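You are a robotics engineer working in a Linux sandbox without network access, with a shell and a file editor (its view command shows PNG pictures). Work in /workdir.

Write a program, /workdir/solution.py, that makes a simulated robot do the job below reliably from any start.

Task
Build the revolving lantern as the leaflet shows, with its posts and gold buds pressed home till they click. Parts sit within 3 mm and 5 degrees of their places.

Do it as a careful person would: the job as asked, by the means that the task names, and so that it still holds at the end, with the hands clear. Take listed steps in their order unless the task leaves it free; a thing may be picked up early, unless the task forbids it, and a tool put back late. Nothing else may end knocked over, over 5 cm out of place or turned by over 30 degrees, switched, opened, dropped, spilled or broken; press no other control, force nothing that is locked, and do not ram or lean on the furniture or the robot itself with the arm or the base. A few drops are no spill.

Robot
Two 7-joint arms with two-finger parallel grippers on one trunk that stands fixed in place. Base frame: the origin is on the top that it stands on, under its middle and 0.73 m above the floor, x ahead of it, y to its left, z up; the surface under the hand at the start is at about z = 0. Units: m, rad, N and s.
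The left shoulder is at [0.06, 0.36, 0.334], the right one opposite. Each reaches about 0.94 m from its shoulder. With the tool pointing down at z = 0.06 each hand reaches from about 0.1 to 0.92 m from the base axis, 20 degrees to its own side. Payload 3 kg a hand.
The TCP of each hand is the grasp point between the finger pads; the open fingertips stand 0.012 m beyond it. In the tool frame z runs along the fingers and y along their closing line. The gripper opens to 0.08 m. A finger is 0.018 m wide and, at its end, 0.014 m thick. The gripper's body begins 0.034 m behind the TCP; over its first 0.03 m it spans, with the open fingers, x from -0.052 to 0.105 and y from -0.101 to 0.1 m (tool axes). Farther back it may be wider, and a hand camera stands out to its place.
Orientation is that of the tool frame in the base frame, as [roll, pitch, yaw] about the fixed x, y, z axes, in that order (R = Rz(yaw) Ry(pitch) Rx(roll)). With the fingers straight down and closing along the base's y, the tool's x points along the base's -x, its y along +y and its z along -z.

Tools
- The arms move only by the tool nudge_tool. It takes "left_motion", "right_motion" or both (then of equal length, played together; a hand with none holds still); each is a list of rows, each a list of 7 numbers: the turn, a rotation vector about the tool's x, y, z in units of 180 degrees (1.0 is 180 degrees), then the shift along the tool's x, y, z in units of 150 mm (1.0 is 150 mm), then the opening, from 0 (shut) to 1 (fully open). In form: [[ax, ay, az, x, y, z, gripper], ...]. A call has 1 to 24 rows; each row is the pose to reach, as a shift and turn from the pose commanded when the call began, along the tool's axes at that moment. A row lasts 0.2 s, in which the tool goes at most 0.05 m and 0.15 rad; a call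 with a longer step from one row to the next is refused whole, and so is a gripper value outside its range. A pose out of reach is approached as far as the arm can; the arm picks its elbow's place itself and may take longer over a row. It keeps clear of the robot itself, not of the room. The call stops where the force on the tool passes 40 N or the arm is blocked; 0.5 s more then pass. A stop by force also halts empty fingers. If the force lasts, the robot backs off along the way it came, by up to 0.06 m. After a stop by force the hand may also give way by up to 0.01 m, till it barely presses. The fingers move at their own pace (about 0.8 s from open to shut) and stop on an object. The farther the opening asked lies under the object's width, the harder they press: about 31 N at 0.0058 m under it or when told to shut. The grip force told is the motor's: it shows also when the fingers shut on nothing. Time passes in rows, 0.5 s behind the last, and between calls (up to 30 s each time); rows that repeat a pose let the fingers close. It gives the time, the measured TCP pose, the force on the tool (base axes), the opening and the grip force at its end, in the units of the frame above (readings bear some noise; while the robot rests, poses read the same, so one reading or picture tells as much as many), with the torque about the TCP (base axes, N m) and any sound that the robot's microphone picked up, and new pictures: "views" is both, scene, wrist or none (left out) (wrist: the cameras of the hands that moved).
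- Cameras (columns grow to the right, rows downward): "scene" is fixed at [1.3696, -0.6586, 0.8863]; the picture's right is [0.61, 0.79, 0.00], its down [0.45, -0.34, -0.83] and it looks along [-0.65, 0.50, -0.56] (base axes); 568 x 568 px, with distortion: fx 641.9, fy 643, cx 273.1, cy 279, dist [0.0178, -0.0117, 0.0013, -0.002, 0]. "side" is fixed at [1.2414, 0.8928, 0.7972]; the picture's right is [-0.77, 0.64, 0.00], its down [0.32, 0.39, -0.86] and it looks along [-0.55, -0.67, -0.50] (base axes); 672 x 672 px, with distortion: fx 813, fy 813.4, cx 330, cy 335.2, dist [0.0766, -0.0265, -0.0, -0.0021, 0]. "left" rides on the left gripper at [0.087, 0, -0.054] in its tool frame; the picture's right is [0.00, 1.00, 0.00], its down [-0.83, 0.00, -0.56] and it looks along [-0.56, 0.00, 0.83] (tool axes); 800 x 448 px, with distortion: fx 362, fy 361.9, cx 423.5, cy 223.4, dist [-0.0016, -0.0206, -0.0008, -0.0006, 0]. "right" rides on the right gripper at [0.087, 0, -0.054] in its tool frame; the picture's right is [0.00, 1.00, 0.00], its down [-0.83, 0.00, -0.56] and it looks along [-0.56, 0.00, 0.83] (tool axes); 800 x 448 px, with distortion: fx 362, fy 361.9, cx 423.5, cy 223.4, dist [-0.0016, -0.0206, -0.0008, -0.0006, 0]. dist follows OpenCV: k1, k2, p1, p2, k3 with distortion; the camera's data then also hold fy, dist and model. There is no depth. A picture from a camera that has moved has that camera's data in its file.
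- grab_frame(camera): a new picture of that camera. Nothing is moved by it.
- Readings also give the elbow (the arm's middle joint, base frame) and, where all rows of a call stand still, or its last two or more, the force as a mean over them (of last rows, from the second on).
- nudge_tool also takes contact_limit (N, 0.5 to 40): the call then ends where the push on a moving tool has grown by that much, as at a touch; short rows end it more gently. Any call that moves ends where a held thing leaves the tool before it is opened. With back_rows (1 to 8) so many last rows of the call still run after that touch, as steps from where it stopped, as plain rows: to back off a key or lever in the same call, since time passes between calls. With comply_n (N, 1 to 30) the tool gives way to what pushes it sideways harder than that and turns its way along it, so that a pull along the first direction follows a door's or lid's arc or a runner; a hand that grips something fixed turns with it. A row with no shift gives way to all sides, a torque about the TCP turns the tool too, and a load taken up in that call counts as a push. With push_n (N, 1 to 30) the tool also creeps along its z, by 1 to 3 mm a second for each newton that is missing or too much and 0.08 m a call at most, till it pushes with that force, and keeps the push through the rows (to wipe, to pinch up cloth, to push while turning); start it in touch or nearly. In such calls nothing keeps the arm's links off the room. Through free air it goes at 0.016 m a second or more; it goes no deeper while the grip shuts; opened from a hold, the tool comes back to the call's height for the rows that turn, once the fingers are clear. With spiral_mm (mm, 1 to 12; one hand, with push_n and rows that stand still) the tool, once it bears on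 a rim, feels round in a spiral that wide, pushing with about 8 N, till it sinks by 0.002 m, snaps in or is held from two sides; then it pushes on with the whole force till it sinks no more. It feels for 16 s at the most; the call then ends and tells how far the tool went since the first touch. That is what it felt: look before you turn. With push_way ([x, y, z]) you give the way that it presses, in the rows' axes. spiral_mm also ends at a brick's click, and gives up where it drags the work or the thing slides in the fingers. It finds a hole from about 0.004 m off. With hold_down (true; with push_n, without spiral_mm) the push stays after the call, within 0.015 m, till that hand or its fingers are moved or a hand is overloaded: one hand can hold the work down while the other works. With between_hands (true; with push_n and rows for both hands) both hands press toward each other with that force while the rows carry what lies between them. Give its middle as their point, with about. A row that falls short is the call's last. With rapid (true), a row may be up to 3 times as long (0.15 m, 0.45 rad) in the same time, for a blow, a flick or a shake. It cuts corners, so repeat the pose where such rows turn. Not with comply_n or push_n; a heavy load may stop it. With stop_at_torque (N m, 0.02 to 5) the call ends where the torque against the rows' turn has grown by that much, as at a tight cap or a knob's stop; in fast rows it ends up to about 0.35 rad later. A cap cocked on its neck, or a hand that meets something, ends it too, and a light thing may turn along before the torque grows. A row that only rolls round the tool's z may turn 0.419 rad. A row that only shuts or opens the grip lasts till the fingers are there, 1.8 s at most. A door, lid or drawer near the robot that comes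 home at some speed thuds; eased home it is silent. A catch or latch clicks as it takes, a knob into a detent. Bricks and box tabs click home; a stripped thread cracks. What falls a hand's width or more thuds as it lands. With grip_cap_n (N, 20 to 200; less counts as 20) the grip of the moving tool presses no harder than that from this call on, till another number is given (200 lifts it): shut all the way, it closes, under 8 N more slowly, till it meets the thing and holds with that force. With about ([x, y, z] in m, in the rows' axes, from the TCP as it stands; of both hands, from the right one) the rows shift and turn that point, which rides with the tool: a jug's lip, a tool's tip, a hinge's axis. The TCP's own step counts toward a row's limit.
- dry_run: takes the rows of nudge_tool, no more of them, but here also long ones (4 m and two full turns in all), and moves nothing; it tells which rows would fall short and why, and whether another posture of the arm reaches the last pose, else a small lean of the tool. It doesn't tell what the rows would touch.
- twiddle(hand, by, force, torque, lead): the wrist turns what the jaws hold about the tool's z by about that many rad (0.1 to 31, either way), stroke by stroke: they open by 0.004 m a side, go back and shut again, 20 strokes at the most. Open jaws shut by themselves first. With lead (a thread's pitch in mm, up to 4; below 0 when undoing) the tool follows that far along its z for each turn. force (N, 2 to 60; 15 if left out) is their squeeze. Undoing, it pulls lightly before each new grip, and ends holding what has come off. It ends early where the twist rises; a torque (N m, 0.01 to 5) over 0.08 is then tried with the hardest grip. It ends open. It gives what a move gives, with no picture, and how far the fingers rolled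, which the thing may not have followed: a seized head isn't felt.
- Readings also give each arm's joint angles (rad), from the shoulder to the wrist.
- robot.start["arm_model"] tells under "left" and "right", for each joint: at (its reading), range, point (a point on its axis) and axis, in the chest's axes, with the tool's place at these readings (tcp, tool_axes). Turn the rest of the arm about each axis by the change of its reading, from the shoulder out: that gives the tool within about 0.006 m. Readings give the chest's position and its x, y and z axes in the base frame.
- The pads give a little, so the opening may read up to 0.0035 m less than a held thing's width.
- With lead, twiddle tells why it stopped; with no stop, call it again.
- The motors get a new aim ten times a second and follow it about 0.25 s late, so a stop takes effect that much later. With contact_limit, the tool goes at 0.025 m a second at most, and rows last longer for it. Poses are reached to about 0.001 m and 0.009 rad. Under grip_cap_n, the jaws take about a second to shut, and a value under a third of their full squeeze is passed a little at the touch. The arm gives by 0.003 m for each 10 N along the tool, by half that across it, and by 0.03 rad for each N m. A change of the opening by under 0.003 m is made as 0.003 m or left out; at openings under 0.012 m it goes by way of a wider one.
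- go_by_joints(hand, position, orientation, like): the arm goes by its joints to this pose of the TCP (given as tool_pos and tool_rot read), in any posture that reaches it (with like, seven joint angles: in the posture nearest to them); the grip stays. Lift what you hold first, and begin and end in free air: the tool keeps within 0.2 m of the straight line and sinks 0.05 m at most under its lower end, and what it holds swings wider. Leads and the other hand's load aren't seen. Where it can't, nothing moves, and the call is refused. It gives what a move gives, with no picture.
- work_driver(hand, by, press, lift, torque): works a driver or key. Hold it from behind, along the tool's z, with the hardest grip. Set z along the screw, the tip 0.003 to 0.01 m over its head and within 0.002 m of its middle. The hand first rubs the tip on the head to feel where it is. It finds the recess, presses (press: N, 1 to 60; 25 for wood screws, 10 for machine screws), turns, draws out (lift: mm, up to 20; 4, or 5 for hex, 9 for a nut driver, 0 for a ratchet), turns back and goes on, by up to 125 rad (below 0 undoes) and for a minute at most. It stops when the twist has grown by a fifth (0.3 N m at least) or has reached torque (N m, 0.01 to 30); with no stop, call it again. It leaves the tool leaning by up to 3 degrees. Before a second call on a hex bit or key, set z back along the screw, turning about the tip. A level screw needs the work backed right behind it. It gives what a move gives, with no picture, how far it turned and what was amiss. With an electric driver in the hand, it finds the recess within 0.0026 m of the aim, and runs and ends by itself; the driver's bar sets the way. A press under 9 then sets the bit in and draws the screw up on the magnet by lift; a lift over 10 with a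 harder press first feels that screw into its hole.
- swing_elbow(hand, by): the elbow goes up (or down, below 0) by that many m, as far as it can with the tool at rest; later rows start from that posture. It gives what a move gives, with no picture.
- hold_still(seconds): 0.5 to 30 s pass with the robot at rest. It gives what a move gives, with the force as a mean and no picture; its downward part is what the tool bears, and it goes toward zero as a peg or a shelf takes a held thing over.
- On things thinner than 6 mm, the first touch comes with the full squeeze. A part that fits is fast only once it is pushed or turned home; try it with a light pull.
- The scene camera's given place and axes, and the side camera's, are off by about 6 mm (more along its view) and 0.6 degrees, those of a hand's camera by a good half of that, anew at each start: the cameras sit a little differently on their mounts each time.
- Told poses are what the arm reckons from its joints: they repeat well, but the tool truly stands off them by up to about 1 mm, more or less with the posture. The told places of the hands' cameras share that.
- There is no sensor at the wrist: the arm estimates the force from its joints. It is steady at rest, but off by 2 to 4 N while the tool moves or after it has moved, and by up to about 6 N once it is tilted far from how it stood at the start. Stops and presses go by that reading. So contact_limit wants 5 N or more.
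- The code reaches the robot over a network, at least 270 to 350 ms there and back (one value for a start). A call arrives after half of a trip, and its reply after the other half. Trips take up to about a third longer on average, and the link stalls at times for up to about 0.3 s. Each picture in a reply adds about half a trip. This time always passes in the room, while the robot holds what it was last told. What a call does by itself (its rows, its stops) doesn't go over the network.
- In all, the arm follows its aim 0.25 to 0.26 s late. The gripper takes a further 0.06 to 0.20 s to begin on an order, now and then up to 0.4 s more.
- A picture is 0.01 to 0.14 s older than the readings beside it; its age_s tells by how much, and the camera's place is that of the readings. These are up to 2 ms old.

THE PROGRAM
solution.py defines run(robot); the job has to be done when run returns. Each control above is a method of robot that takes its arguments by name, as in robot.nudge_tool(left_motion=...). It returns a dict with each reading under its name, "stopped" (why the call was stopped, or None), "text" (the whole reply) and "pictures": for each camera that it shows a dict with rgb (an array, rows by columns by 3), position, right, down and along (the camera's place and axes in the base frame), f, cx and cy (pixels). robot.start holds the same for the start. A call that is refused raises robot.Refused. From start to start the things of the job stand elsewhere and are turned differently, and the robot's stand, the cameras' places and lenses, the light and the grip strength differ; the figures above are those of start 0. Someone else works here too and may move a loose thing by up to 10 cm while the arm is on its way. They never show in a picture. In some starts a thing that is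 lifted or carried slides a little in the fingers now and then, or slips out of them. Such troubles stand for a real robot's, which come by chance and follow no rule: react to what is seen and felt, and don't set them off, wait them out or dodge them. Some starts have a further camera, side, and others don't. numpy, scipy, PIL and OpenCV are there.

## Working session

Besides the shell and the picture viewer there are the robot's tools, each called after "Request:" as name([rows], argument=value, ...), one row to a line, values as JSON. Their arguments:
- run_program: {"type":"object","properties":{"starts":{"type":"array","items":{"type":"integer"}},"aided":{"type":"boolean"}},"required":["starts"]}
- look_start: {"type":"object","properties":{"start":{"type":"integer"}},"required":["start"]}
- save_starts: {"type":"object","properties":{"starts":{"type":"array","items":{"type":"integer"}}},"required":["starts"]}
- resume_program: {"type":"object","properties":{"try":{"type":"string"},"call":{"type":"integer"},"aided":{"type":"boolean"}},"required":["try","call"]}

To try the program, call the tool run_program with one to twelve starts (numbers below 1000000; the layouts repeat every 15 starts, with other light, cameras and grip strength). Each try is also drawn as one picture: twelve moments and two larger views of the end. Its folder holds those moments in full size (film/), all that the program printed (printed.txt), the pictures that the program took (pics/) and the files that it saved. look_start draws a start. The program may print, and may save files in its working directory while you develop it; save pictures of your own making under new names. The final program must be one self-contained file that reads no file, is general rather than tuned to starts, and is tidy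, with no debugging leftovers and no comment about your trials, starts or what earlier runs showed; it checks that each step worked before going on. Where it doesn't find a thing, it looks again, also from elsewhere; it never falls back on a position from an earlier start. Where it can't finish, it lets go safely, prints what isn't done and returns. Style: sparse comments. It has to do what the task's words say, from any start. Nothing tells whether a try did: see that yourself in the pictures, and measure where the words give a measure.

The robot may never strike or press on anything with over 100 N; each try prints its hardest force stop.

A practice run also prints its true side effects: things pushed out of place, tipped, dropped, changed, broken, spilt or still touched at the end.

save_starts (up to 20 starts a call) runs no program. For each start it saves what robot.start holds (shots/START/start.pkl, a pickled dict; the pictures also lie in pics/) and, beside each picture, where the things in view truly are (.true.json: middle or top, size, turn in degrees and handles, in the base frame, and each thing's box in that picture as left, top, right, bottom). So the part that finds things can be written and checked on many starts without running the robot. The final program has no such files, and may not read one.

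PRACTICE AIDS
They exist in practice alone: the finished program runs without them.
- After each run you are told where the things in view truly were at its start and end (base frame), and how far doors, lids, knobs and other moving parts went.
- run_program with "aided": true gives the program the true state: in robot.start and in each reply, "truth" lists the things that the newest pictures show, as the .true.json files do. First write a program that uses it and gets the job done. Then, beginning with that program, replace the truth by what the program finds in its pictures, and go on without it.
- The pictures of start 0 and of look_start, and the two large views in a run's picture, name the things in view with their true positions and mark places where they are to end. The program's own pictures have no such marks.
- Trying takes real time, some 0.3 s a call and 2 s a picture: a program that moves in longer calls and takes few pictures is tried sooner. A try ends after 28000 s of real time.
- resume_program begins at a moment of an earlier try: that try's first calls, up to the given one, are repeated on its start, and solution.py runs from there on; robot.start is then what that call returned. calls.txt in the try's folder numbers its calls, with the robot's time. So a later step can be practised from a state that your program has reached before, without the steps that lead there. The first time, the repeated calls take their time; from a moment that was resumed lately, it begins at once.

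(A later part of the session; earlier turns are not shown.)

```bash
cd /workdir && cut -c1-210 runs/015_start7/log.txt | head -190
```

```text
   0    0.0   0.5 survey 
  34   58.8   2.2 park right
  45   80.5  22.4   survey -> [('top frame', [427, 317, 29], 0), ('drum', [407, 104, 64], 0), ('post', [550, -255, 104], 0), ('post', [550, -310, 103], 0), ('post', [549, -419, 103], 0), ('post', [550, -365, 10
  45   80.5  27.1 shift bud left cost 4.1 pick([595.1  50.7  26. ] y-170 l0) place([596.  255.3  26. ] y-158 l0)
  48  111.0  27.2   track_part -> share 0.68 moved [ 0.8  0.4 -0.1] 2.3deg ERR [ 0.1 -0.   0.1] tilt 90.0/90.0
  50  113.7  27.3   track_part -> share 0.74 moved [-0.2 -0.4 -1.1] 3.6deg ERR [-0.1 -0.4  0.1] tilt 90.0/90.0
  52  117.3  27.3       nudge_tool left lim 8 pos [595.5  50.1  26.2] F [ 1.9 -0.6  1.6] open 0.0386  []
  56  122.3  27.4   track_load -> share 0.42 moved [ 0.2 -0.2 -1. ] 0.0deg ERR [0.4 0.1 0. ] tilt 89.7/90.0
  59  127.7  27.4       nudge_tool left lim 6 pos [596.1 255.5  26.5] F [ 1.5 -0.3  1.2] open 0.0308 stopped in row 8 (left hand): the force on the tool changed  []
  61  131.3  32.4 insert post right cost 3.8 pick([ 549.9 -254.7  162.6] y90 l0) place([406.6  23.1 172.5] y90 l0)
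  64  141.9  32.6   track_part -> share 0.56 moved [-0.2  0.2 -0.6] 0.4deg ERR [-0.4  0.4  1. ] tilt 0.4/0.0
  66  144.7  32.7   track_part -> share 0.68 moved [ 0.  -0.   0.2] 0.5deg ERR [-0.4  0.4  1.3] tilt 0.1/0.0
  68  148.6  32.7       nudge_tool right lim 8 pos [ 549.5 -254.3  163. ] F [0.5 0.9 1.4] open 0.0356  []
  72  154.1  32.8   track_load -> share 0.70 moved [-0.2 -0.2  0.1] 0.4deg ERR [-0.1  0.3  1.6] tilt 0.4/0.0
  77  161.8  33.1   track_lantern -> share 0.88 moved [-0.3  0.1 -0.1] 0.1deg ERR [-0.6  0.3  9.4] tilt 0.0/0.0 yaw -0.02
  77  161.8  33.2   track_load -> share 0.67 moved [-0.  -0.6  0.4] 0.4deg ERR [-0.2 -0.5  1.3] tilt 0.2/0.0
  79  164.5  33.4   track_lantern -> share 0.87 moved [-0.1  0.1 -0. ] 0.1deg ERR [-0.7  0.4  9.4] tilt 0.0/0.0 yaw 0.05
  79  164.5  33.5   track_load -> share 0.64 moved [-0.  -0.4  0.3] 0.1deg ERR [-0.9 -0.9  1.7] tilt 0.4/0.0
  82  169.8  33.5       nudge_tool right lim 7 pos [407.   24.9 176.2] F [0.4 1.  2.7] open 0.0159 stopped in row 7 (right hand): the force on the tool changed []
  83  172.0  33.5       nudge_tool right lim 32 pos [407.3  26.7 175.1] F [-5.4 -3.8 27.6] open 0.0159  ['heard: snap']
  86  176.9  33.5   insert -> share 0.64 moved [-0.  -0.4  0.3] 0.1deg
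  86  176.9  33.7 insert post right cost 4.0 pick([ 549.9 -309.8  162.4] y92 l0) place([542.3  23.5 172.4] y90 l0)
  89  181.5  33.9   track_part -> share 0.60 moved [-0.1  0.3 -0.6] 1.5deg ERR [-0.3  0.6  0.8] tilt 0.4/0.0
  91  184.3  34.0   track_part -> share 0.72 moved [-0.3 -0.4  1. ] 0.7deg ERR [-0.6  0.2  1.8] tilt 0.1/0.0
  93  188.1  34.0       nudge_tool right lim 8 pos [ 550.  -309.7  162.9] F [0.8 0.8 2.3] open 0.0359  []
  97  193.5  34.1   track_load -> share 0.70 moved [-0.3 -0.1 -0.4] 0.3deg ERR [-0.6 -0.   1.8] tilt 0.3/0.0
  99  198.3  34.4   track_lantern -> share 0.78 moved [ 0.4 -0.   0.1] 0.0deg ERR [-0.3  0.4  9.5] tilt 0.0/0.0 yaw 0.10
  99  198.3  34.5   track_load -> share 0.66 moved [ 0.1  1.1 -0. ] 1.6deg ERR [-0.7  0.5  1.5] tilt 0.8/0.0
 101  201.0  34.7   track_lantern -> share 0.77 moved [-0.1 -0.   0.1] 0.1deg ERR [-0.5  0.4  9.6] tilt 0.0/0.0 yaw 0.04
 101  201.0  34.8   track_load -> share 0.64 moved [0.2 0.  0. ] 1.5deg ERR [-0.9  0.9  1.9] tilt 0.3/1.0
 104  205.7  34.8       nudge_tool right lim 7 pos [543.3  23.  189. ] F [1.4 1.1 1.5] open 0.0159 stopped in row 5 (right hand): the force on the tool changed []
 106  207.8  35.0   track_lantern -> share 0.76 moved [-0.   0.1 -0. ] 0.0deg ERR [-0.5  0.4  9.5] tilt 0.0/0.0 yaw 0.02
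 106  207.8  35.1   track_load -> share 0.62 moved [ 0.1 -0.1  0.1] 0.6deg ERR [-0.8  0.9  1.2] tilt 0.3/1.0
 108  210.6  35.4   track_lantern -> share 0.76 moved [ 0.  -0.1 -0.1] 0.0deg ERR [-0.4  0.3  9.5] tilt 0.0/0.0 yaw 0.05
 108  210.6  35.4   track_load -> share 0.63 moved [0.  0.  0.1] 0.1deg ERR [0.  0.5 2.1] tilt 0.2/1.0
 111  215.3  35.4       nudge_tool right lim 7 pos [542.7  23.9 188.6] F [1.3 1.6 1. ] open 0.0159 stopped in row 6 (right hand): the force on the tool changed []
 113  217.4  35.7   track_lantern -> share 0.77 moved [ 0.  -0.1 -0.1] 0.0deg ERR [-0.4  0.3  9.4] tilt 0.0/0.0 yaw 0.01
 113  217.4  35.7   track_load -> share 0.63 moved [ 0.   0.1 -0.2] 0.1deg ERR [-0.6  0.7  1.8] tilt 0.1/1.0
 116  222.1  35.8       nudge_tool right lim 7 pos [544.6  23.3 189. ] F [0.7 0.9 3. ] open 0.0159 stopped in row 5 (right hand): the force on the tool changed []
 118  224.2  36.0   track_lantern -> share 0.76 moved [0.1 0.2 0.1] 0.0deg ERR [-0.3  0.4  9.5] tilt 0.0/0.0 yaw 0.03
 118  224.2  36.0   track_load -> share 0.66 moved [ 0.  -0.6 -0.1] 0.7deg ERR [-0.3  0.5  1.2] tilt 0.9/1.0
 120  226.9  36.3   track_lantern -> share 0.78 moved [-0.1 -0.  -0. ] 0.0deg ERR [-0.4  0.4  9.5] tilt 0.0/0.0 yaw 0.01
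 120  226.9  36.3   track_load -> share 0.63 moved [-0.   0.7  0. ] 0.5deg ERR [-0.4  1.2  1.6] tilt 0.6/0.0
 122  229.6  36.6   track_lantern -> share 0.77 moved [0.  0.1 0. ] 0.0deg ERR [-0.4  0.4  9.5] tilt 0.0/0.0 yaw 0.03
 122  229.6  36.7   track_load -> share 0.65 moved [ 0.  -0.1  0.1] 0.1deg ERR [-0.6  0.8  1.7] tilt 0.4/1.0
 125  234.4  36.7       nudge_tool right lim 7 pos [541.8  23.2 189.1] F [0.8 0.7 1.4] open 0.0159 stopped in row 6 (right hand): the force on the tool changed []
 127  236.5  37.0   track_lantern -> share 0.76 moved [-0.  -0.   0.1] 0.0deg ERR [-0.4  0.4  9.6] tilt 0.1/0.0 yaw 0.06
 127  236.5  37.1   track_load -> share 0.65 moved [-0.1 -0.   0.1] 0.3deg ERR [-0.6  1.   2.1] tilt 0.0/1.0
 129  239.3  37.3   track_lantern -> share 0.76 moved [-0.  -0.1 -0. ] 0.0deg ERR [-0.4  0.3  9.5] tilt 0.1/0.0 yaw 0.02
 129  239.3  37.4   track_load -> share 0.64 moved [ 0.   0.1 -0. ] 0.1deg ERR [-0.3  1.4  1.8] tilt 0.0/1.0
 132  244.8  37.4       nudge_tool right lim 7 pos [543.   24.7 180. ] F [0.3 0.7 1. ] open 0.0159 stopped in row 8 (right hand): the force on the tool changed []
 133  247.2  37.4       nudge_tool right lim 32 pos [544.4  25.3 175.3] F [-2.  -1.  21.2] open 0.0159  []
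 135  251.3  37.4       nudge_tool right lim 32 pos [545.   26.5 176.7] F [-0.6  0.   4.7] open 0.0159 stopped in row 9 (right hand): the force on the tool changed []
 137  255.2  37.4       nudge_tool right lim 32 pos [546.3  28.4 167.8] F [-5.2 -2.8 32.7] open 0.0159  ['heard: snap']
 140  261.0  37.5   insert -> share 0.64 moved [ 0.   0.1 -0. ] 0.1deg
 140  261.0  37.6 insert post right cost 2.6 pick([ 549.8 -364.7  162.4] y92 l0) place([ 542.6 -112.8  172.4] y90 l0)
 143  265.6  37.7   track_part -> share 0.58 moved [ 0.   0.4 -0.6] 1.3deg ERR [-0.3  0.8  0.8] tilt 0.4/0.0
 145  268.4  37.9   track_part -> share 0.71 moved [0.1 0.1 0.1] 0.6deg ERR [-0.2  0.8  1. ] tilt 0.0/0.0
 147  272.2  37.9       nudge_tool right lim 8 pos [ 549.4 -363.9  161.8] F [0.6 0.9 1.6] open 0.0359  []
 151  277.6  37.9   track_load -> share 0.74 moved [-0.4  0.5  0.2] 0.5deg ERR [-0.1  1.4  1.6] tilt 0.6/0.0
 154  284.1  38.3   track_lantern -> share 0.76 moved [ 2.3 -1.6 -0.2] 1.3deg ERR [-0.1 -0.3  9.3] tilt 0.1/0.0 yaw 1.29
 154  284.1  38.4   track_load -> share 0.64 moved [ 0.2 -1.4  0.3] 1.0deg ERR [-0.6  0.4  1.7] tilt 0.3/0.0
 156  286.9  38.8   track_lantern -> share 0.72 moved [-0.   0.1 -0. ] 0.0deg ERR [-0.1 -0.2  9.3] tilt 0.1/0.0 yaw 1.33
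 156  286.9  38.8   track_load -> share 0.64 moved [ 0.  -0.1 -0. ] 0.4deg ERR [-0.6 -0.   1.3] tilt 0.2/0.0
 159  292.6  38.9       nudge_tool right lim 7 pos [ 547.  -112.   175.3] F [1.5 0.1 2.3] open 0.0159 stopped in row 8 (right hand): the force on the tool changed []
 160  294.9  38.9       nudge_tool right lim 32 pos [ 547.8 -111.5  174. ] F [-3.2 -2.7 23.3] open 0.0159  ['heard: snap']
 163  299.7  38.9   insert -> share 0.64 moved [ 0.  -0.1 -0. ] 0.4deg
 163  299.7  39.0 insert post right cost 2.1 pick([ 549.6 -419.7  162.1] y95 l0) place([ 410.6 -115.9  172.2] y91 l0)
 166  304.1  39.1   track_part -> share 0.60 moved [ 0.5  0.  -0.5] 3.0deg ERR [-0.1  0.8  0.6] tilt 0.5/0.0
 168  306.9  39.3   track_part -> share 0.73 moved [-0.1 -0.3  0.8] 2.0deg ERR [-0.2  0.4  1.4] tilt 0.1/0.0
 170  310.7  39.3       nudge_tool right lim 8 pos [ 549.9 -420.5  162.8] F [0.4 1.4 1.6] open 0.0359  []
 174  316.1  39.4   track_load -> share 0.71 moved [-0.3 -0.4 -0. ] 0.3deg ERR [-0.2  0.6  0.8] tilt 0.3/0.0
 178  322.7  39.9   track_lantern -> share 0.73 moved [ 0.1 -0.  -0.1] 0.1deg ERR [-0.1 -0.2  9.2] tilt 0.1/0.0 yaw 1.41
 178  322.7  40.0   track_load -> share 0.54 moved [-0.  -0.3  0.2] 0.1deg ERR [-0.6 -0.2  1.8] tilt 0.2/0.0
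 180  325.7  40.4   track_lantern -> share 0.72 moved [-0.1 -0.3 -0.1] 0.0deg ERR [-0.1 -0.6  9.1] tilt 0.1/0.0 yaw 1.37
 180  325.7  40.5   track_load -> share 0.52 moved [ 0.   0.3 -0.2] 0.2deg ERR [-0.1  0.5  0.9] tilt 0.3/0.0
 183  330.5  40.5       nudge_tool right lim 7 pos [ 411.2 -116.7  188.8] F [-0.1  0.4  1.5] open 0.0159 stopped in row 5 (right hand): the force on the tool changed []
 185  332.6  40.9   track_lantern -> share 0.73 moved [ 0.  -0.  -0.1] 0.0deg ERR [-0.1 -0.6  9. ] tilt 0.1/0.0 yaw 1.41
 185  332.6  41.0   track_load -> share 0.55 moved [0.  0.4 0.2] 0.6deg ERR [-0.6  0.7  1.1] tilt 1.0/1.0
 187  335.5  41.4   track_lantern -> share 0.73 moved [-0.   0.2 -0.1] 0.0deg ERR [-0.1 -0.4  9. ] tilt 0.0/0.0 yaw 1.42
 187  335.5  41.5   track_load -> share 0.55 moved [ 0.  -0.6 -0.1] 0.5deg ERR [-0.7  0.3  1. ] tilt 0.6/0.0
 189  338.5  41.9   track_lantern -> share 0.73 moved [ 0.  -0.   0.1] 0.0deg ERR [-0.  -0.4  9.1] tilt 0.0/0.0 yaw 1.42
 189  338.5  42.0   track_load -> share 0.54 moved [-0.  0. -0.] 0.1deg ERR [-0.4 -0.4  0.8] tilt 0.2/0.0
 192  343.4  42.0       nudge_tool right lim 7 pos [ 411.3 -116.7  188.7] F [-0.6  0.6  0.7] open 0.0159 stopped in row 5 (right hand): the force on the tool changed []
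 194  345.5  42.5   track_lantern -> share 0.73 moved [-0.1  0.1  0. ] 0.0deg ERR [-0.1 -0.4  9.1] tilt 0.0/0.0 yaw 1.43
 194  345.5  42.6   track_load -> share 0.53 moved [0.  0.4 0.1] 0.8deg ERR [-0.5  0.8  1.9] tilt 1.1/1.0
 196  348.5  43.0   track_lantern -> share 0.73 moved [ 0.1 -0.1  0.1] 0.0deg ERR [ 0.  -0.4  9.2] tilt 0.0/0.0 yaw 1.40
 196  348.5  43.0   track_load -> share 0.55 moved [ 0.   0.1 -0. ] 0.1deg ERR [-0.6  0.7  1.2] tilt 0.2/0.0
 199  354.2  43.1       nudge_tool right lim 7 pos [ 412.1 -116.4  176. ] F [-0.7  0.8  1.7] open 0.0159 stopped in row 8 (right hand): the force on the tool changed []
 200  356.5  43.1       nudge_tool right lim 32 pos [ 412.4 -115.9  174.7] F [-9.6 -3.4 28.3] open 0.0159  ['heard: snap']
 203  361.5  43.1   insert -> share 0.55 moved [ 0.   0.1 -0. ] 0.1deg
 203  361.5  43.6 insert lamp right cost 3.1 pick([614.5 -75.7 109. ] y165 l0) place([477.  -46.5 136.2] y91 l0)
 208  369.8  43.8   track_part -> share 0.41 moved [ 0.7 -0.7  0.1] 1.9deg ERR [ 0.1 -0.4  0. ] tilt 0.0/0.0
 208  369.8  43.8 park left
 212  378.3  44.0   track_part -> share 0.40 moved [-0.1  0.5 -0. ] 3.1deg ERR [0.1 0.1 0. ] tilt 0.0/0.0
 214  382.2  44.0       nudge_tool right lim 8 pos [615.2 -76.4 108.3] F [1.1 0.9 2.1] open 0.024  []
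 218  387.4  44.1   track_load -> share 0.42 moved [-0.5 -0.2 -0.5] 0.8deg ERR [-0.8 -0.3 -0.2] tilt 0.6/0.0
 223  397.0  44.8   track_lantern -> share 0.65 moved [-0.1  0.   0.1] 0.1deg ERR [-0.1  0.6  9.3] tilt 0.0/0.0 yaw 1.54
 223  397.0  44.8   track_load -> share 0.47 moved [-0.  -0.3  0.2] 0.1deg ERR [-1.2 -0.  -0.4] tilt 0.9/0.0
 225  400.1  45.4   track_lantern -> share 0.64 moved [ 0.  -0.1  0.1] 0.0deg ERR [-0.1  0.5  9.4] tilt 0.0/0.0 yaw 1.53
 225  400.1  45.4   track_load -> share 0.48 moved [-0.   0.1 -0.2] 0.1deg ERR [-1.2  0.3  0.1] tilt 0.2/1.0
 228  405.8  45.4       nudge_tool right lim 7 pos [478.  -45.8 136.7] F [-0.1  1.3  1.3] open 0.0041 stopped in row 8 (right hand): the force on the tool changed []
 231  410.2  46.0   track_lantern -> share 0.63 moved [ 0.1 -0.   0.2] 0.0deg ERR [0.1 0.5 9.6] tilt 0.0/0.0 yaw 1.57
 231  410.2  46.1   insert -> share 0.55 moved [-0.  -1.2 -0.4] 1.3deg
 231  410.2  46.6 insert drum left cost 2.6 pick([406.8 104.1 111. ] y-90 l0) place([477.1 -46.6 168.6] y-103 l0)
 232  413.2  46.6 park right
 237  422.0  46.8   track_part -> share 0.69 moved [ 0.1 -0.5 -3. ] 5.8deg ERR [-0.  -0.4 -0.5] tilt 0.0/0.0
 239  424.8  47.0   track_part -> share 0.62 moved [-0.   0.2 -2.9] 6.5deg ERR [-0.1 -0.2 -0.5] tilt 0.0/0.0
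 241  428.6  47.0       nudge_tool left lim 8 pos [407.1 104.1 110.5] F [3.5 0.  0.9] open 0.0359  []
 245  434.1  47.1   track_load -> share 0.62 moved [ 0.3  0.2 -0.9] 0.2deg ERR [ 0.   0.8 -0.9] tilt 0.1/0.0
 250  443.9  47.9   track_lantern -> share 0.67 moved [ 0.3 -0.2  0.2] 0.3deg ERR [0.3 0.3 9.8] tilt 0.0/0.0 yaw 1.32
 250  443.9  47.9   track_load -> share 0.61 moved [-0.   0.1  0.1] 1.3deg ERR [-0.2  0.7 -0.2] tilt 0.2/0.0
 252  447.0  48.4   track_lantern -> share 0.65 moved [0.1 0.2 0.1] 0.0deg ERR [0.4 0.4 9.8] tilt 0.0/0.0 yaw 1.36
 252  447.0  48.5   track_load -> share 0.65 moved [-0.  -0.1 -0.3] 2.2deg ERR [-0.5  0.4 -0.7] tilt 0.5/0.0
 255  456.0  48.5       nudge_tool left lim 7 pos [477.8 -47.1 168.6] F [2.5 0.6 0.5] open 0.0151 stopped in row 24 (left hand): the force on the tool changed []
 258  460.6  49.1   track_lantern -> share 0.63 moved [-0.   0.2 -0.2] 0.0deg ERR [0.3 0.7 9.7] tilt 0.0/0.0 yaw 1.36
 258  460.6  49.2   insert -> share 0.58 moved [0.  0.7 0.6] 0.7deg
 258  460.6  49.3 insert yellow screen right cost 4.6 pick([ 410.2 -414.6  148.8] y-0 l2) place([409.5 -48.  172.8] y91 l0)
 261  468.5  49.5   track_part -> share 0.80 moved [-0.6 -1.3 -1.9] 1.2deg ERR [-0.2 -0.8 -2. ] tilt 2.8/2.0
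 263  471.4  49.6   ! track_part the yellow screen is not where it was
 263  471.4  49.6   ! insert the yellow screen is not where it was
 263  471.4  49.6 free_hands 
 263  471.4  49.6 search ['yellow screen']
 274  491.0  50.3   search -> [0]
 274  491.0  50.5 insert yellow screen right cost 4.7 pick([ 410.  -304.4  150.1] y-180 l2) place([409.5 -48.  172.8] y91 l0)
 277  495.9  50.6   track_part -> share 0.74 moved [-0.3  0.9 -1.5] 0.7deg ERR [ 0.3  1.  -0.3] tilt 1.8/2.0
 279  498.7  50.7   track_part -> share 0.79 moved [ 0.2 -0.1  0.3] 0.5deg ERR [ 0.4  0.9 -0. ] tilt 1.7/2.0
 281  502.3  50.7       nudge_tool right lim 8 pos [ 410.7 -304.2  149. ] F [0.5 1.9 1.6] open 0.0221  []
 285  508.1  50.8   track_load -> share 0.86 moved [-0.  -0.3  0.1] 0.2deg ERR [-0.3 -0.  -0. ] tilt 1.8/2.0
 290  518.0  51.6   track_lantern -> share 0.65 moved [-0.2  0.1  0. ] 0.1deg ERR [0.2 0.8 9.7] tilt 0.0/0.0 yaw 1.48
 290  518.0  51.7   track_load -> share 0.84 moved [ 0.1  0.1 -0.6] 0.1deg ERR [-0.5  0.1 -0.2] tilt 0.4/0.0
 292  521.1  52.3   track_lantern -> share 0.62 moved [0.2 0.2 0. ] 0.1deg ERR [0.3 1.  9.7] tilt 0.0/0.0 yaw 1.39
 292  521.1  52.4   track_load -> share 0.86 moved [-0.  -0.1  0.2] 0.1deg ERR [-0.4 -0.3 -0.5] tilt 0.2/0.0
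 295  532.2  52.4       nudge_tool right lim 7 pos [409.8 -49.4 173.1] F [-0.5  0.1  2.8] open 0.0041 stopped in row 24 (right hand): the force on the tool change []
 298  536.7  53.1   track_lantern -> share 0.45 moved [ 0.4 -0.5  0.3] 0.2deg ERR [ 0.7  0.6 10. ] tilt 0.0/0.0 yaw 1.22
 298  536.7  53.1   insert -> share 0.83 moved [-0.5  1.9 -0.4] 0.5deg
 298  536.7  53.2 insert yellow screen right cost 4.9 pick([ 410.3 -413.7  149.2] y-0 l2) place([545.8 -45.1 173.1] y91 l0)
 301  542.3  53.3   track_part -> share 0.76 moved [-0.8 -1.2 -1.9] 1.0deg ERR [-0.4 -0.5 -1.7] tilt 2.9/2.0
 303  545.2  53.4   ! track_part the yellow screen is not where it was
 303  545.2  53.4   ! insert the yellow screen is not where it was
 303  545.2  53.4 free_hands 
 303  545.2  53.4 search ['yellow screen']
 314  564.9  54.2   search -> [0]
 314  564.9  54.2 insert yellow screen right cost 5.1 pick([ 410.3 -413.7  148.6] y180 l2) place([545.8 -45.1 173.1] y91 l0)
 317  569.4  54.3   track_part -> share 0.78 moved [-0.7  0.1 -1.3] 0.2deg ERR [-0.   1.2 -1.6] tilt 2.0/2.0
 319  572.2  54.5   track_part -> share 0.83 moved [ 0.3 -0.4  1.1] 0.2deg ERR [ 0.3  0.8 -0.6] tilt 1.9/2.0
 321  575.8  54.5       nudge_tool right lim 8 pos [ 410.4 -414.3  148.9] F [-0.1  1.7  1.8] open 0.0224  []
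 323  578.9  54.5       nudge_tool right lim None pos [ 410.2 -414.4  172.8] F [ 1.   1.6 -2.9] open 0.0 stopped in row 4 (right hand): the held thing left the tool; []
 323  578.9  54.5   ! insert the yellow screen is no longer in the fingers
 323  578.9  54.5 free_hands 
 323  578.9  54.5 search ['yellow screen']
 335  603.6  55.5   search -> [0]
 335  603.6  55.5 insert yellow screen right cost 6.0 pick([ 409.3 -405.7  148.9] y180 l6) place([545.8 -45.1 173.1] y91 l0)
 338  608.6  55.6   track_part -> share 0.80 moved [-0.1  0.1 -1.3] 0.2deg ERR [ 0.7  0.7 -1.1] tilt 6.0/7.0
 340  611.3  55.8   track_part -> share 0.83 moved [ 0.1 -0.1  0.7] 0.2deg ERR [ 0.8  0.5 -0.4] tilt 5.9/7.0
 342  615.1  55.8       nudge_tool right lim 8 pos [ 409.5 -405.8  147.9] F [0.2 1.6 1.6] open 0.0219  []
 346  621.0  55.9   track_load -> share 0.82 moved [-0.  -0.2  0.1] 0.2deg ERR [ 0.8  0.3 -0.2] tilt 6.0/6.0
 350  628.6  56.5   track_lantern -> share 0.49 moved [ 2.  -0.4 -0.4] 0.0deg ERR [2.7 0.1 9.6] tilt 0.0/0.0 yaw 1.22
 350  628.6  56.5   track_load -> share 0.92 moved [-0.   1.1 -0.2] 0.4deg ERR [-0.   0.1 -0.3] tilt 0.4/0.0
 352  631.6  57.1   ! track_lantern the lantern is not where it was
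 352  631.6  57.1   ! insert the lantern is not where it was
 352  631.6  57.1 free_hands 
 357  643.3  57.3       nudge_tool right lim 6 pos [ 410.  -406.   148.2] F [-0.3  1.4  1.1] open 0.0041 stopped in row 9 (right hand): the force on the tool changed []
 359  646.8  57.3 insert yellow screen right cost 5.9 pick([ 409.4 -406.3  148.5] y180 l6) place([547.6 -45.5 173. ] y91 l0)
 362  651.0  57.5   track_part -> share 0.78 moved [-0.   0.8 -1.3] 0.8deg ERR [ 0.   0.8 -1.4] tilt 6.1/7.0
 364  653.7  57.6   track_part -> share 0.83 moved [ 0.3 -0.2  0.9] 0.7deg ERR [ 0.4  0.6 -0.5] tilt 6.0/7.0
 366  657.5  57.6       nudge_tool right lim 8 pos [ 410.  -406.1  148.2] F [0.7 1.7 1.3] open 0.023  []
 370  663.4  57.7   track_load -> share 0.82 moved [-0.  -0.3  0.2] 0.2deg ERR [ 0.5 -0.3 -0.5] tilt 5.9/6.0
 374  670.9  58.4   track_lantern -> share 0.26 moved [ 4.3  1.9 -0.1] 0.3deg ERR [7.  2.  9.5] tilt 0.0/0.0 yaw 0.90
 374  670.9  58.5   track_load -> share 0.93 moved [0.  0.8 0.3] 0.2deg ERR [-0.6  0.1 -0.6] tilt 0.4/0.0
 376  674.0  59.1   ! track_lantern the lantern is not where it was
 376  674.0  59.1   ! insert the lantern is not where it was
 376  674.0  59.1 free_hands 
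 381  685.5  59.3       nudge_tool right lim 6 pos [ 409.7 -406.1  148. ] F [ 0.6 -0.4  2.3] open 0.0041 stopped in row 9 (right hand): the force on the tool changed []
 383  688.7  59.3 insert yellow screen right cost 6.1 pick([ 408.8 -406.3  148.5] y180 l6) place([551.5 -44.1 173.6] y91 l0)
 386  692.8  59.4   track_part -> share 0.77 moved [ 0.1  0.5 -1.2] 0.9deg ERR [ 0.3  0.5 -1.4] tilt 6.0/7.0
 388  695.8  59.6   track_part -> share 0.83 moved [ 0.1 -0.1  0.3] 0.5deg ERR [ 0.4  0.5 -1.1] tilt 6.0/7.0
 390  699.5  59.6       nudge_tool right lim 8 pos [ 408.7 -406.4  147.6] F [1.5 1.6 1.7] open 0.023  []
 394  705.5  59.6   track_load -> share 0.83 moved [-0.  -0.3  0.3] 0.1deg ERR [ 0.1 -0.1  0.1] tilt 6.1/6.0
 396  710.6  60.2   ! track_lantern the lantern is not where it was
 396  710.6  60.2   ! insert the lantern is not where it was
 396  710.6  60.2 free_hands 
 400  720.8  60.4       nudge_tool right lim 6 pos [ 408.4 -406.   147.8] F [0.6 0.2 1.3] open 0.0041 stopped in row 9 (right hand): the force on the tool changed []
 402  724.1  60.4 insert yellow screen right cost 6.1 pick([ 408.2 -406.4  148.1] y180 l6) place([551.5 -44.1 173.6] y91 l0)
 405  728.3  60.5   track_part -> share 0.78 moved [-0.3  0.6 -1.1] 0.8deg ERR [-0.4  0.7 -1.6] tilt 6.1/7.0
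 407  731.0  60.7   track_part -> share 0.82 moved [ 0.2 -0.2  0.9] 0.9deg ERR [-0.2  0.5 -0.8] tilt 6.0/7.0
 409  734.8  60.7       nudge_tool right lim 8 pos [ 408.2 -406.3  148.3] F [1.5 1.6 1.9] open 0.023  []
 413  740.8  60.8   track_load -> share 0.85 moved [-0.  -0.3  0.3] 0.1deg ERR [ 0.3  0.1 -0.9] tilt 6.1/6.0
 416  747.0  61.4   ! track_lantern the lantern is not where it was
 416  747.0  61.4   ! insert the lantern is not where it was
```

View /workdir/runs/015_start7/film.png

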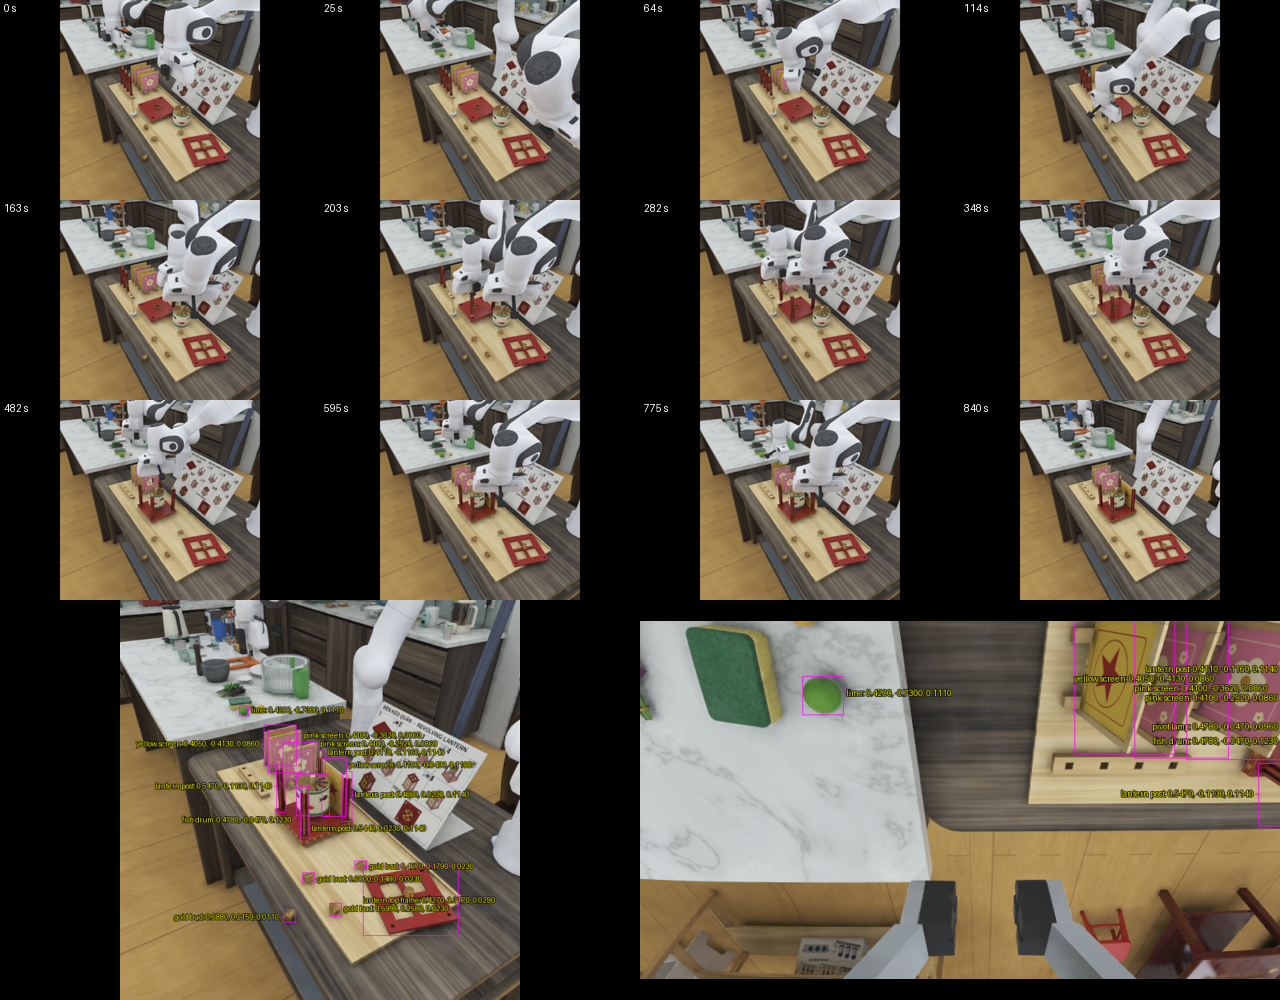

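```bash
cd /workdir && cut -c1-200 runs/015_start11/log.txt | grep -v "track_lantern ->\|track_load ->" | sed -n '2,200p' | cut -c1-180 | awk 'NR<75 || NR>100' | head -150
```

```text
  44   73.3  21.5   survey -> [('top frame', [420, 385, 29], 0), ('drum', [383, 230, 64], 0), ('post', [550, -155, 104], 0), ('post', [550, -320, 103], 0), ('post', [550, -265, 103
  44   73.3  25.1 shift bud left cost 4.7 pick([657.  382.6  14. ] y0 l0) place([594.2 415.2  26. ] y-163 l0)
  48  104.2  25.2   track_part -> share 0.74 moved [-0.1  1.  -0.1] 2.1deg ERR [-0.1 -0.2  0.1] tilt 90.0/90.0
  50  106.8  25.3   track_part -> share 0.75 moved [ 0.4 -0.3 -0.6] 1.7deg ERR [ 0.3 -0.5  0.1] tilt 90.0/90.0
  52  110.2  25.3       nudge_tool left lim 8 pos [657.7 383.2  13.5] F [ 0.3 -1.1 -1.1] open 0.0328  []
  59  123.8  25.5       nudge_tool left lim 6 pos [594.4 415.5  25.4] F [-0.7 -1.2  0.4] open 0.023 stopped in row 9 (left hand): the force on the tool changed  []
  61  127.3  30.1 shift bud left cost 3.9 pick([601.5  13.2  26. ] y-150 l0) place([557.5 251.9  26. ] y-153 l0)
  64  136.4  30.2   track_part -> share 0.57 moved [ 0.4  0.4 -0.1] 2.9deg ERR [-0.3 -0.3  0.1] tilt 90.0/90.0
  66  139.0  30.3   track_part -> share 0.63 moved [-0. -0.  0.] 3.1deg ERR [-0.3 -0.3  0.1] tilt 90.0/90.0
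  68  142.4  30.4       nudge_tool left lim 8 pos [602.   13.7  25.9] F [-0.2 -2.1 -0.5] open 0.0394  []
  75  154.4  30.5       nudge_tool left lim 6 pos [557.7 251.5  25.8] F [-0.2 -0.6  0.5] open 0.0308 stopped in row 9 (left hand): the force on the tool changed  []
  77  157.5  35.9 insert post right cost 4.0 pick([ 549.9 -155.   163.2] y93 l0) place([406.9 122.7 172.5] y180 l0)
  80  169.1  36.1   track_part -> share 0.54 moved [ 0.   0.2 -0.6] 2.3deg ERR [-0.3  0.4  1.5] tilt 0.4/0.0
  82  171.7  36.2   track_part -> share 0.67 moved [ 0.   0.1 -0. ] 1.2deg ERR [-0.2  0.5  1.5] tilt 0.3/0.0
  84  175.4  36.2       nudge_tool right lim 8 pos [ 550.1 -153.8  163.1] F [-1.3 -0.3 -0.2] open 0.0367  []
  98  195.3  37.0       nudge_tool right lim 7 pos [407.2 123.  176.2] F [-0.4 -1.   1.5] open 0.016  []
  99  197.5  37.0       nudge_tool right lim 32 pos [406.7 123.8 175. ] F [-6.9 -4.9 23.9] open 0.016  ['heard: snap']
 102  202.3  37.0   insert -> share 0.66 moved [-0.1  0.   0. ] 0.1deg
 102  202.3  37.3 insert post right cost 4.3 pick([ 549.7 -320.2  162.3] y92 l0) place([542.4 123.  172.4] y90 l0)
 105  206.8  37.4   track_part -> share 0.63 moved [ 0.7  1.  -0.6] 1.4deg ERR [0.3 0.7 0.7] tilt 0.7/0.0
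 107  209.5  37.6   track_part -> share 0.72 moved [-0.4 -0.6  1.1] 0.8deg ERR [-0.1  0.1  1.9] tilt 0.4/0.0
 109  213.1  37.6       nudge_tool right lim 8 pos [ 550.4 -318.8  163.4] F [-0.2 -1.   0.7] open 0.0359  []
 124  237.0  38.8       nudge_tool right lim 7 pos [543.1 124.6 176.8] F [-1.   0.1 -0.5] open 0.016 stopped in row 8 (right hand): the force on the tool changed []
 125  239.2  38.8       nudge_tool right lim 32 pos [544.2 126.1 175.2] F [-4.6 -3.3 19.9] open 0.016  ['heard: snap']
 128  243.9  38.8   insert -> share 0.59 moved [ 0.  -0.1  0. ] 0.2deg
 128  243.9  39.0 insert post right cost 2.8 pick([ 549.8 -210.1  162.7] y93 l0) place([542.6 -12.4 172.3] y90 l0)
 131  248.8  39.2   track_part -> share 0.51 moved [ 0.5  0.2 -0.5] 2.0deg ERR [-0.   0.4  1.2] tilt 0.5/0.0
 133  251.4  39.3   track_part -> share 0.67 moved [-0.1 -0.2  0.5] 1.1deg ERR [-0.2  0.2  1.7] tilt 0.3/0.0
 135  255.1  39.4       nudge_tool right lim 8 pos [ 549.7 -209.5  163. ] F [-0.5  0.  -0.1] open 0.0359  []
 147  274.0  40.4       nudge_tool right lim 7 pos [543.3 -12.7 176.4] F [-0.5 -1.2 -0.2] open 0.016 stopped in row 8 (right hand): the force on the tool changed []
 148  276.2  40.4       nudge_tool right lim 32 pos [544.8 -11.6 172.7] F [-6.7 -3.4 20.2] open 0.016  ['heard: snap']
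 151  280.9  40.4   insert -> share 0.61 moved [-0.   0.1  0.1] 0.6deg
 151  280.9  40.5 insert post right cost 2.1 pick([ 549.8 -265.1  162.1] y90 l0) place([406.9 -12.2 171.7] y90 l0)
 154  286.5  40.7   track_part -> share 0.62 moved [ 0.6  0.7 -0.5] 0.8deg ERR [0.3 0.5 0.6] tilt 0.7/0.0
 156  289.1  40.8   track_part -> share 0.73 moved [-0.4 -0.5  1.5] 0.5deg ERR [-0.1 -0.   2.1] tilt 0.3/0.0
 158  292.7  40.8       nudge_tool right lim 8 pos [ 549.9 -264.2  163.2] F [-0.5  0.4 -1.6] open 0.0359  []
 173  314.0  42.6       nudge_tool right lim 7 pos [407.8 -12.9 189. ] F [-2.1 -1.4  0.1] open 0.016 stopped in row 5 (right hand): the force on the tool changed []
 178  321.1  43.1       nudge_tool right lim 7 pos [407.5 -13.4 176.3] F [-0.8 -1.4  0.3] open 0.016  []
 179  323.3  43.1       nudge_tool right lim 32 pos [408.  -11.8 174.7] F [-6.7 -4.9 24.1] open 0.016  ['heard: snap']
 182  328.1  43.1   insert -> share 0.46 moved [-0.1  0.1 -0.2] 0.2deg
 182  328.1  43.4 insert lamp left cost 4.7 pick([355.2  -5.9 109. ] y-150 l12) place([475.   55.4 135.7] y-180 l12)
 183  329.8  43.4 park right
 187  338.1  43.6   track_part -> share 0.71 moved [ 1.1 -0.8  0. ] 2.0deg ERR [ 1.3 -0.6  0. ] tilt 0.0/0.0
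 190  342.2  43.8   track_part -> share 0.59 moved [0.1 1.1 0.1] 3.3deg ERR [1.4 0.5 0. ] tilt 0.0/0.0
 192  345.6  43.8       nudge_tool left lim 8 pos [356.8  -5.8 109.3] F [ 0.2 -0.8 -0.6] open 0.0238  []
 206  370.2  45.2       nudge_tool left lim 7 pos [475.4  54.8 137.3] F [ 0.5 -1.3 -0.3] open 0.0043 stopped in row 8 (left hand): the force on the tool changed  []
 209  374.3  45.8   insert -> share 0.55 moved [ 0.2  0.3 -0.1] 0.9deg
 209  374.3  46.5 insert drum left cost 2.9 pick([383.2 229.6 111. ] y-105 l0) place([474.8  54.9 169. ] y-105 l0)
 212  380.1  46.7   track_part -> share 0.65 moved [-0.3  0.3 -2.3] 3.2deg ERR [-0.1 -0.2 -0.5] tilt 0.0/0.0
 214  382.8  46.8   track_part -> share 0.58 moved [-0.1  0.2 -2.1] 1.7deg ERR [-0.2  0.  -0.5] tilt 0.0/0.0
 216  386.4  46.8       nudge_tool left lim 8 pos [382.8 230.  111.5] F [ 0.9 -1.7  0.4] open 0.0363  []
 230  410.6  48.4       nudge_tool left lim 7 pos [474.5  54.1 169.4] F [ 1.1 -1.8 -0.3] open 0.0148 stopped in row 24 (left hand): the force on the tool changed []
 233  414.8  49.1   insert -> share 0.55 moved [0.7 0.5 0.2] 1.2deg
 233  414.8  49.3 insert yellow screen right cost 4.5 pick([ 409.9 -205.   150. ] y180 l2) place([407.3  54.4 173. ] y90 l0)
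 236  420.2  49.4   track_part -> share 0.73 moved [-0.1  0.9 -1.4] 0.6deg ERR [-0.1  0.8 -0.4] tilt 1.9/2.0
 238  422.8  49.5   track_part -> share 0.77 moved [ 0.2 -0.3  0.7] 0.3deg ERR [0.1 0.5 0.3] tilt 1.7/2.0
 240  426.4  49.5       nudge_tool right lim 8 pos [ 410.5 -204.2  149.6] F [-0.4 -1.1 -1. ] open 0.0218  []
 254  455.9  51.2       nudge_tool right lim 7 pos [407.   54.8 173.2] F [-1.5  0.7  2.2] open 0.0039 stopped in row 24 (right hand): the force on the tool change []
 257  460.3  52.0   ! insert the yellow screen does not sit right
 257  460.3  52.0 free_hands 
 257  460.3  52.2 insert yellow screen left cost 4.7 pick([406.1  58.4 173.9] y-90 l0) place([406.4  54.7 172.1] y-90 l0)
 258  462.8  52.2 park right
 262  470.9  52.4   track_part -> share 0.45 moved [ 0.5 -2.6 -0. ] 0.9deg ERR [0.3 0.9 0.9] tilt 1.0/0.0
 264  474.0  52.6   track_part -> share 0.52 moved [-0.3 -0.8 -0.2] 1.3deg ERR [-0.1  0.2  0.7] tilt 0.5/0.0
 266  477.4  52.6       nudge_tool left lim 8 pos [406.5  55.9 174. ] F [ 0.1 -2.4  1.3] open 0.0218  []
 278  502.5  54.2       nudge_tool left lim 7 pos [406.8  55.8 174.4] F [-0.2 -0.6  0.3] open 0.0039 stopped in row 24 (left hand): the force on the tool changed []
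 281  507.1  55.0   insert -> share 0.59 moved [-0.7 -1.5  0.2] 0.6deg
 281  507.1  55.1 insert yellow screen right cost 5.1 pick([ 410.2 -314.9  149.9] y-180 l2) place([542.9  54.2 172.4] y90 l0)
 284  512.6  55.2   track_part -> share 0.78 moved [-0.4  1.1 -1.5] 0.7deg ERR [ 0.1  0.6 -0.5] tilt 2.2/2.0
 286  515.2  55.3   track_part -> share 0.77 moved [ 0.  -0.2  0.7] 0.3deg ERR [0.1 0.4 0.3] tilt 1.9/2.0
 288  518.8  55.3       nudge_tool right lim 8 pos [ 409.6 -314.3  149.4] F [-0.2 -2.8  0.2] open 0.0218  []
 302  548.7  57.1       nudge_tool right lim 7 pos [543.1  54.9 173.4] F [-1.2 -2.2  0.8] open 0.0039 stopped in row 24 (right hand): the force on the tool change []
 305  553.0  57.9   insert -> share 0.90 moved [-0.  -0.8 -1. ] 0.5deg
 305  553.0  58.1 insert pink screen right cost 4.3 pick([ 409.9 -150.   149.8] y-0 l3) place([474.2 -13.2 173. ] y-0 l0)
 384  683.0  66.0   ! insert the lantern is not where it was
 384  683.0  66.0 free_hands 
 389  691.2  66.2       nudge_tool right lim 6 pos [ 409.9 -250.2  164.2] F [-0.8 -1.   1.5] open 0.0039 stopped in row 2 (right hand): the force on the tool changed []
 391  694.4  66.4 insert pink screen right cost 4.6 pick([ 410.  -250.5  164.3] y180 l7) place([461.3 -12.9 172.7] y180 l0)
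 394  698.5  66.5   track_part -> share 0.43 moved [ 2.8 -3.3 -0.5] 2.6deg ERR [ 6.1 -3.1 15.1] tilt 6.0/7.0
 396  701.0  66.6   track_part -> share 0.38 moved [-4.8  2.7 -9.6] 2.8deg ERR [ 1.3 -0.4  5.5] tilt 6.6/7.0
 398  704.6  66.6       nudge_tool right lim 8 pos [ 408.6 -250.9  154. ] F [ 1.1 -1.9  0.7] open 0.023  []
 406  715.6  67.5   ! track_lantern the lantern is not where it was
 406  715.6  67.5   ! insert the lantern is not where it was
 406  715.6  67.5 free_hands 
 411  723.9  67.7       nudge_tool right lim 6 pos [ 408.4 -250.4  169.4] F [-0.8 -0.7  0.2] open 0.0035 stopped in row 3 (right hand): the force on the tool changed []
 413  727.1  67.9 insert pink screen right cost 4.6 pick([ 408.1 -250.9  169. ] y180 l6) place([461.3 -12.9 172.7] y180 l0)
 416  731.3  68.0   track_part -> share 0.41 moved [ 6.3 -4.2 -0.5] 3.4deg ERR [ 7.5 -4.1 19.8] tilt 5.9/7.0
 418  734.0  68.1   ! track_part the pink screen is not where it was
 418  734.0  68.1   ! insert the pink screen is not where it was
 418  734.0  68.1 free_hands 
 418  734.0  68.1 search ['pink screen']
 429  756.7  68.9   search -> [0]
 429  756.7  69.0 insert pink screen right cost 4.6 pick([ 407.2 -250.8  150.8] y-180 l6) place([461.3 -12.9 172.7] y180 l0)
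 432  761.4  69.1   track_part -> share 0.80 moved [ 0.3  0.  -1.1] 0.4deg ERR [0.4 0.1 1.2] tilt 6.4/7.0
 434  764.0  69.3   track_part -> share 0.84 moved [ 0.3 -0.1 -0.1] 0.4deg ERR [0.7 0.  1.1] tilt 6.3/7.0
 436  767.6  69.3       nudge_tool right lim 8 pos [ 407.4 -251.   149.4] F [ 1.5 -1.   0.6] open 0.0215  []
 444  778.8  70.2   ! track_lantern the lantern is not where it was
 444  778.8  70.2   ! insert the lantern is not where it was
 444  778.8  70.2 free_hands 
 449  789.8  70.3       nudge_tool right lim 6 pos [ 407.3 -251.1  149.2] F [-1.5 -1.8  0.3] open 0.0039 stopped in row 10 (right hand): the force on the tool change []
 451  792.8  70.5 insert pink screen right cost 4.7 pick([ 407.  -251.5  149.3] y180 l6) place([461.3 -12.9 172.7] y180 l0)
 454  796.8  70.7   track_part -> share 0.83 moved [-0.6  0.8 -0.7] 0.6deg ERR [ 0.1  0.5 -0.1] tilt 6.4/7.0
 456  799.6  70.8   track_part -> share 0.81 moved [ 0.5 -0.4  1.4] 0.4deg ERR [0.6 0.1 1.4] tilt 6.2/7.0
 458  803.2  70.8       nudge_tool right lim 8 pos [ 407.9 -250.9  150. ] F [-1.  -0.8 -0.5] open 0.023  []
 466  814.2  71.7   ! track_lantern the lantern is not where it was
 466  814.2  71.7   ! insert the lantern is not where it was
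 466  814.2  71.7 free_hands 
 470  821.5  71.9       nudge_tool right lim None pos [ 406.8 -250.6  167.3] F [0.3 0.1 1.9] open 0.0035 stopped in row 1 (right hand): the force on the tool passed  []
 470  821.5  71.9 free_hands 
 472  823.9  71.9       nudge_tool right lim None pos [ 407.5 -250.7  167.7] F [-0.8 -1.2 -0.4] open 0.0035 stopped in row 1 (right hand): the force on the tool passed  []
 472  823.9  71.9 park left
 473  827.1  71.9 park right
```

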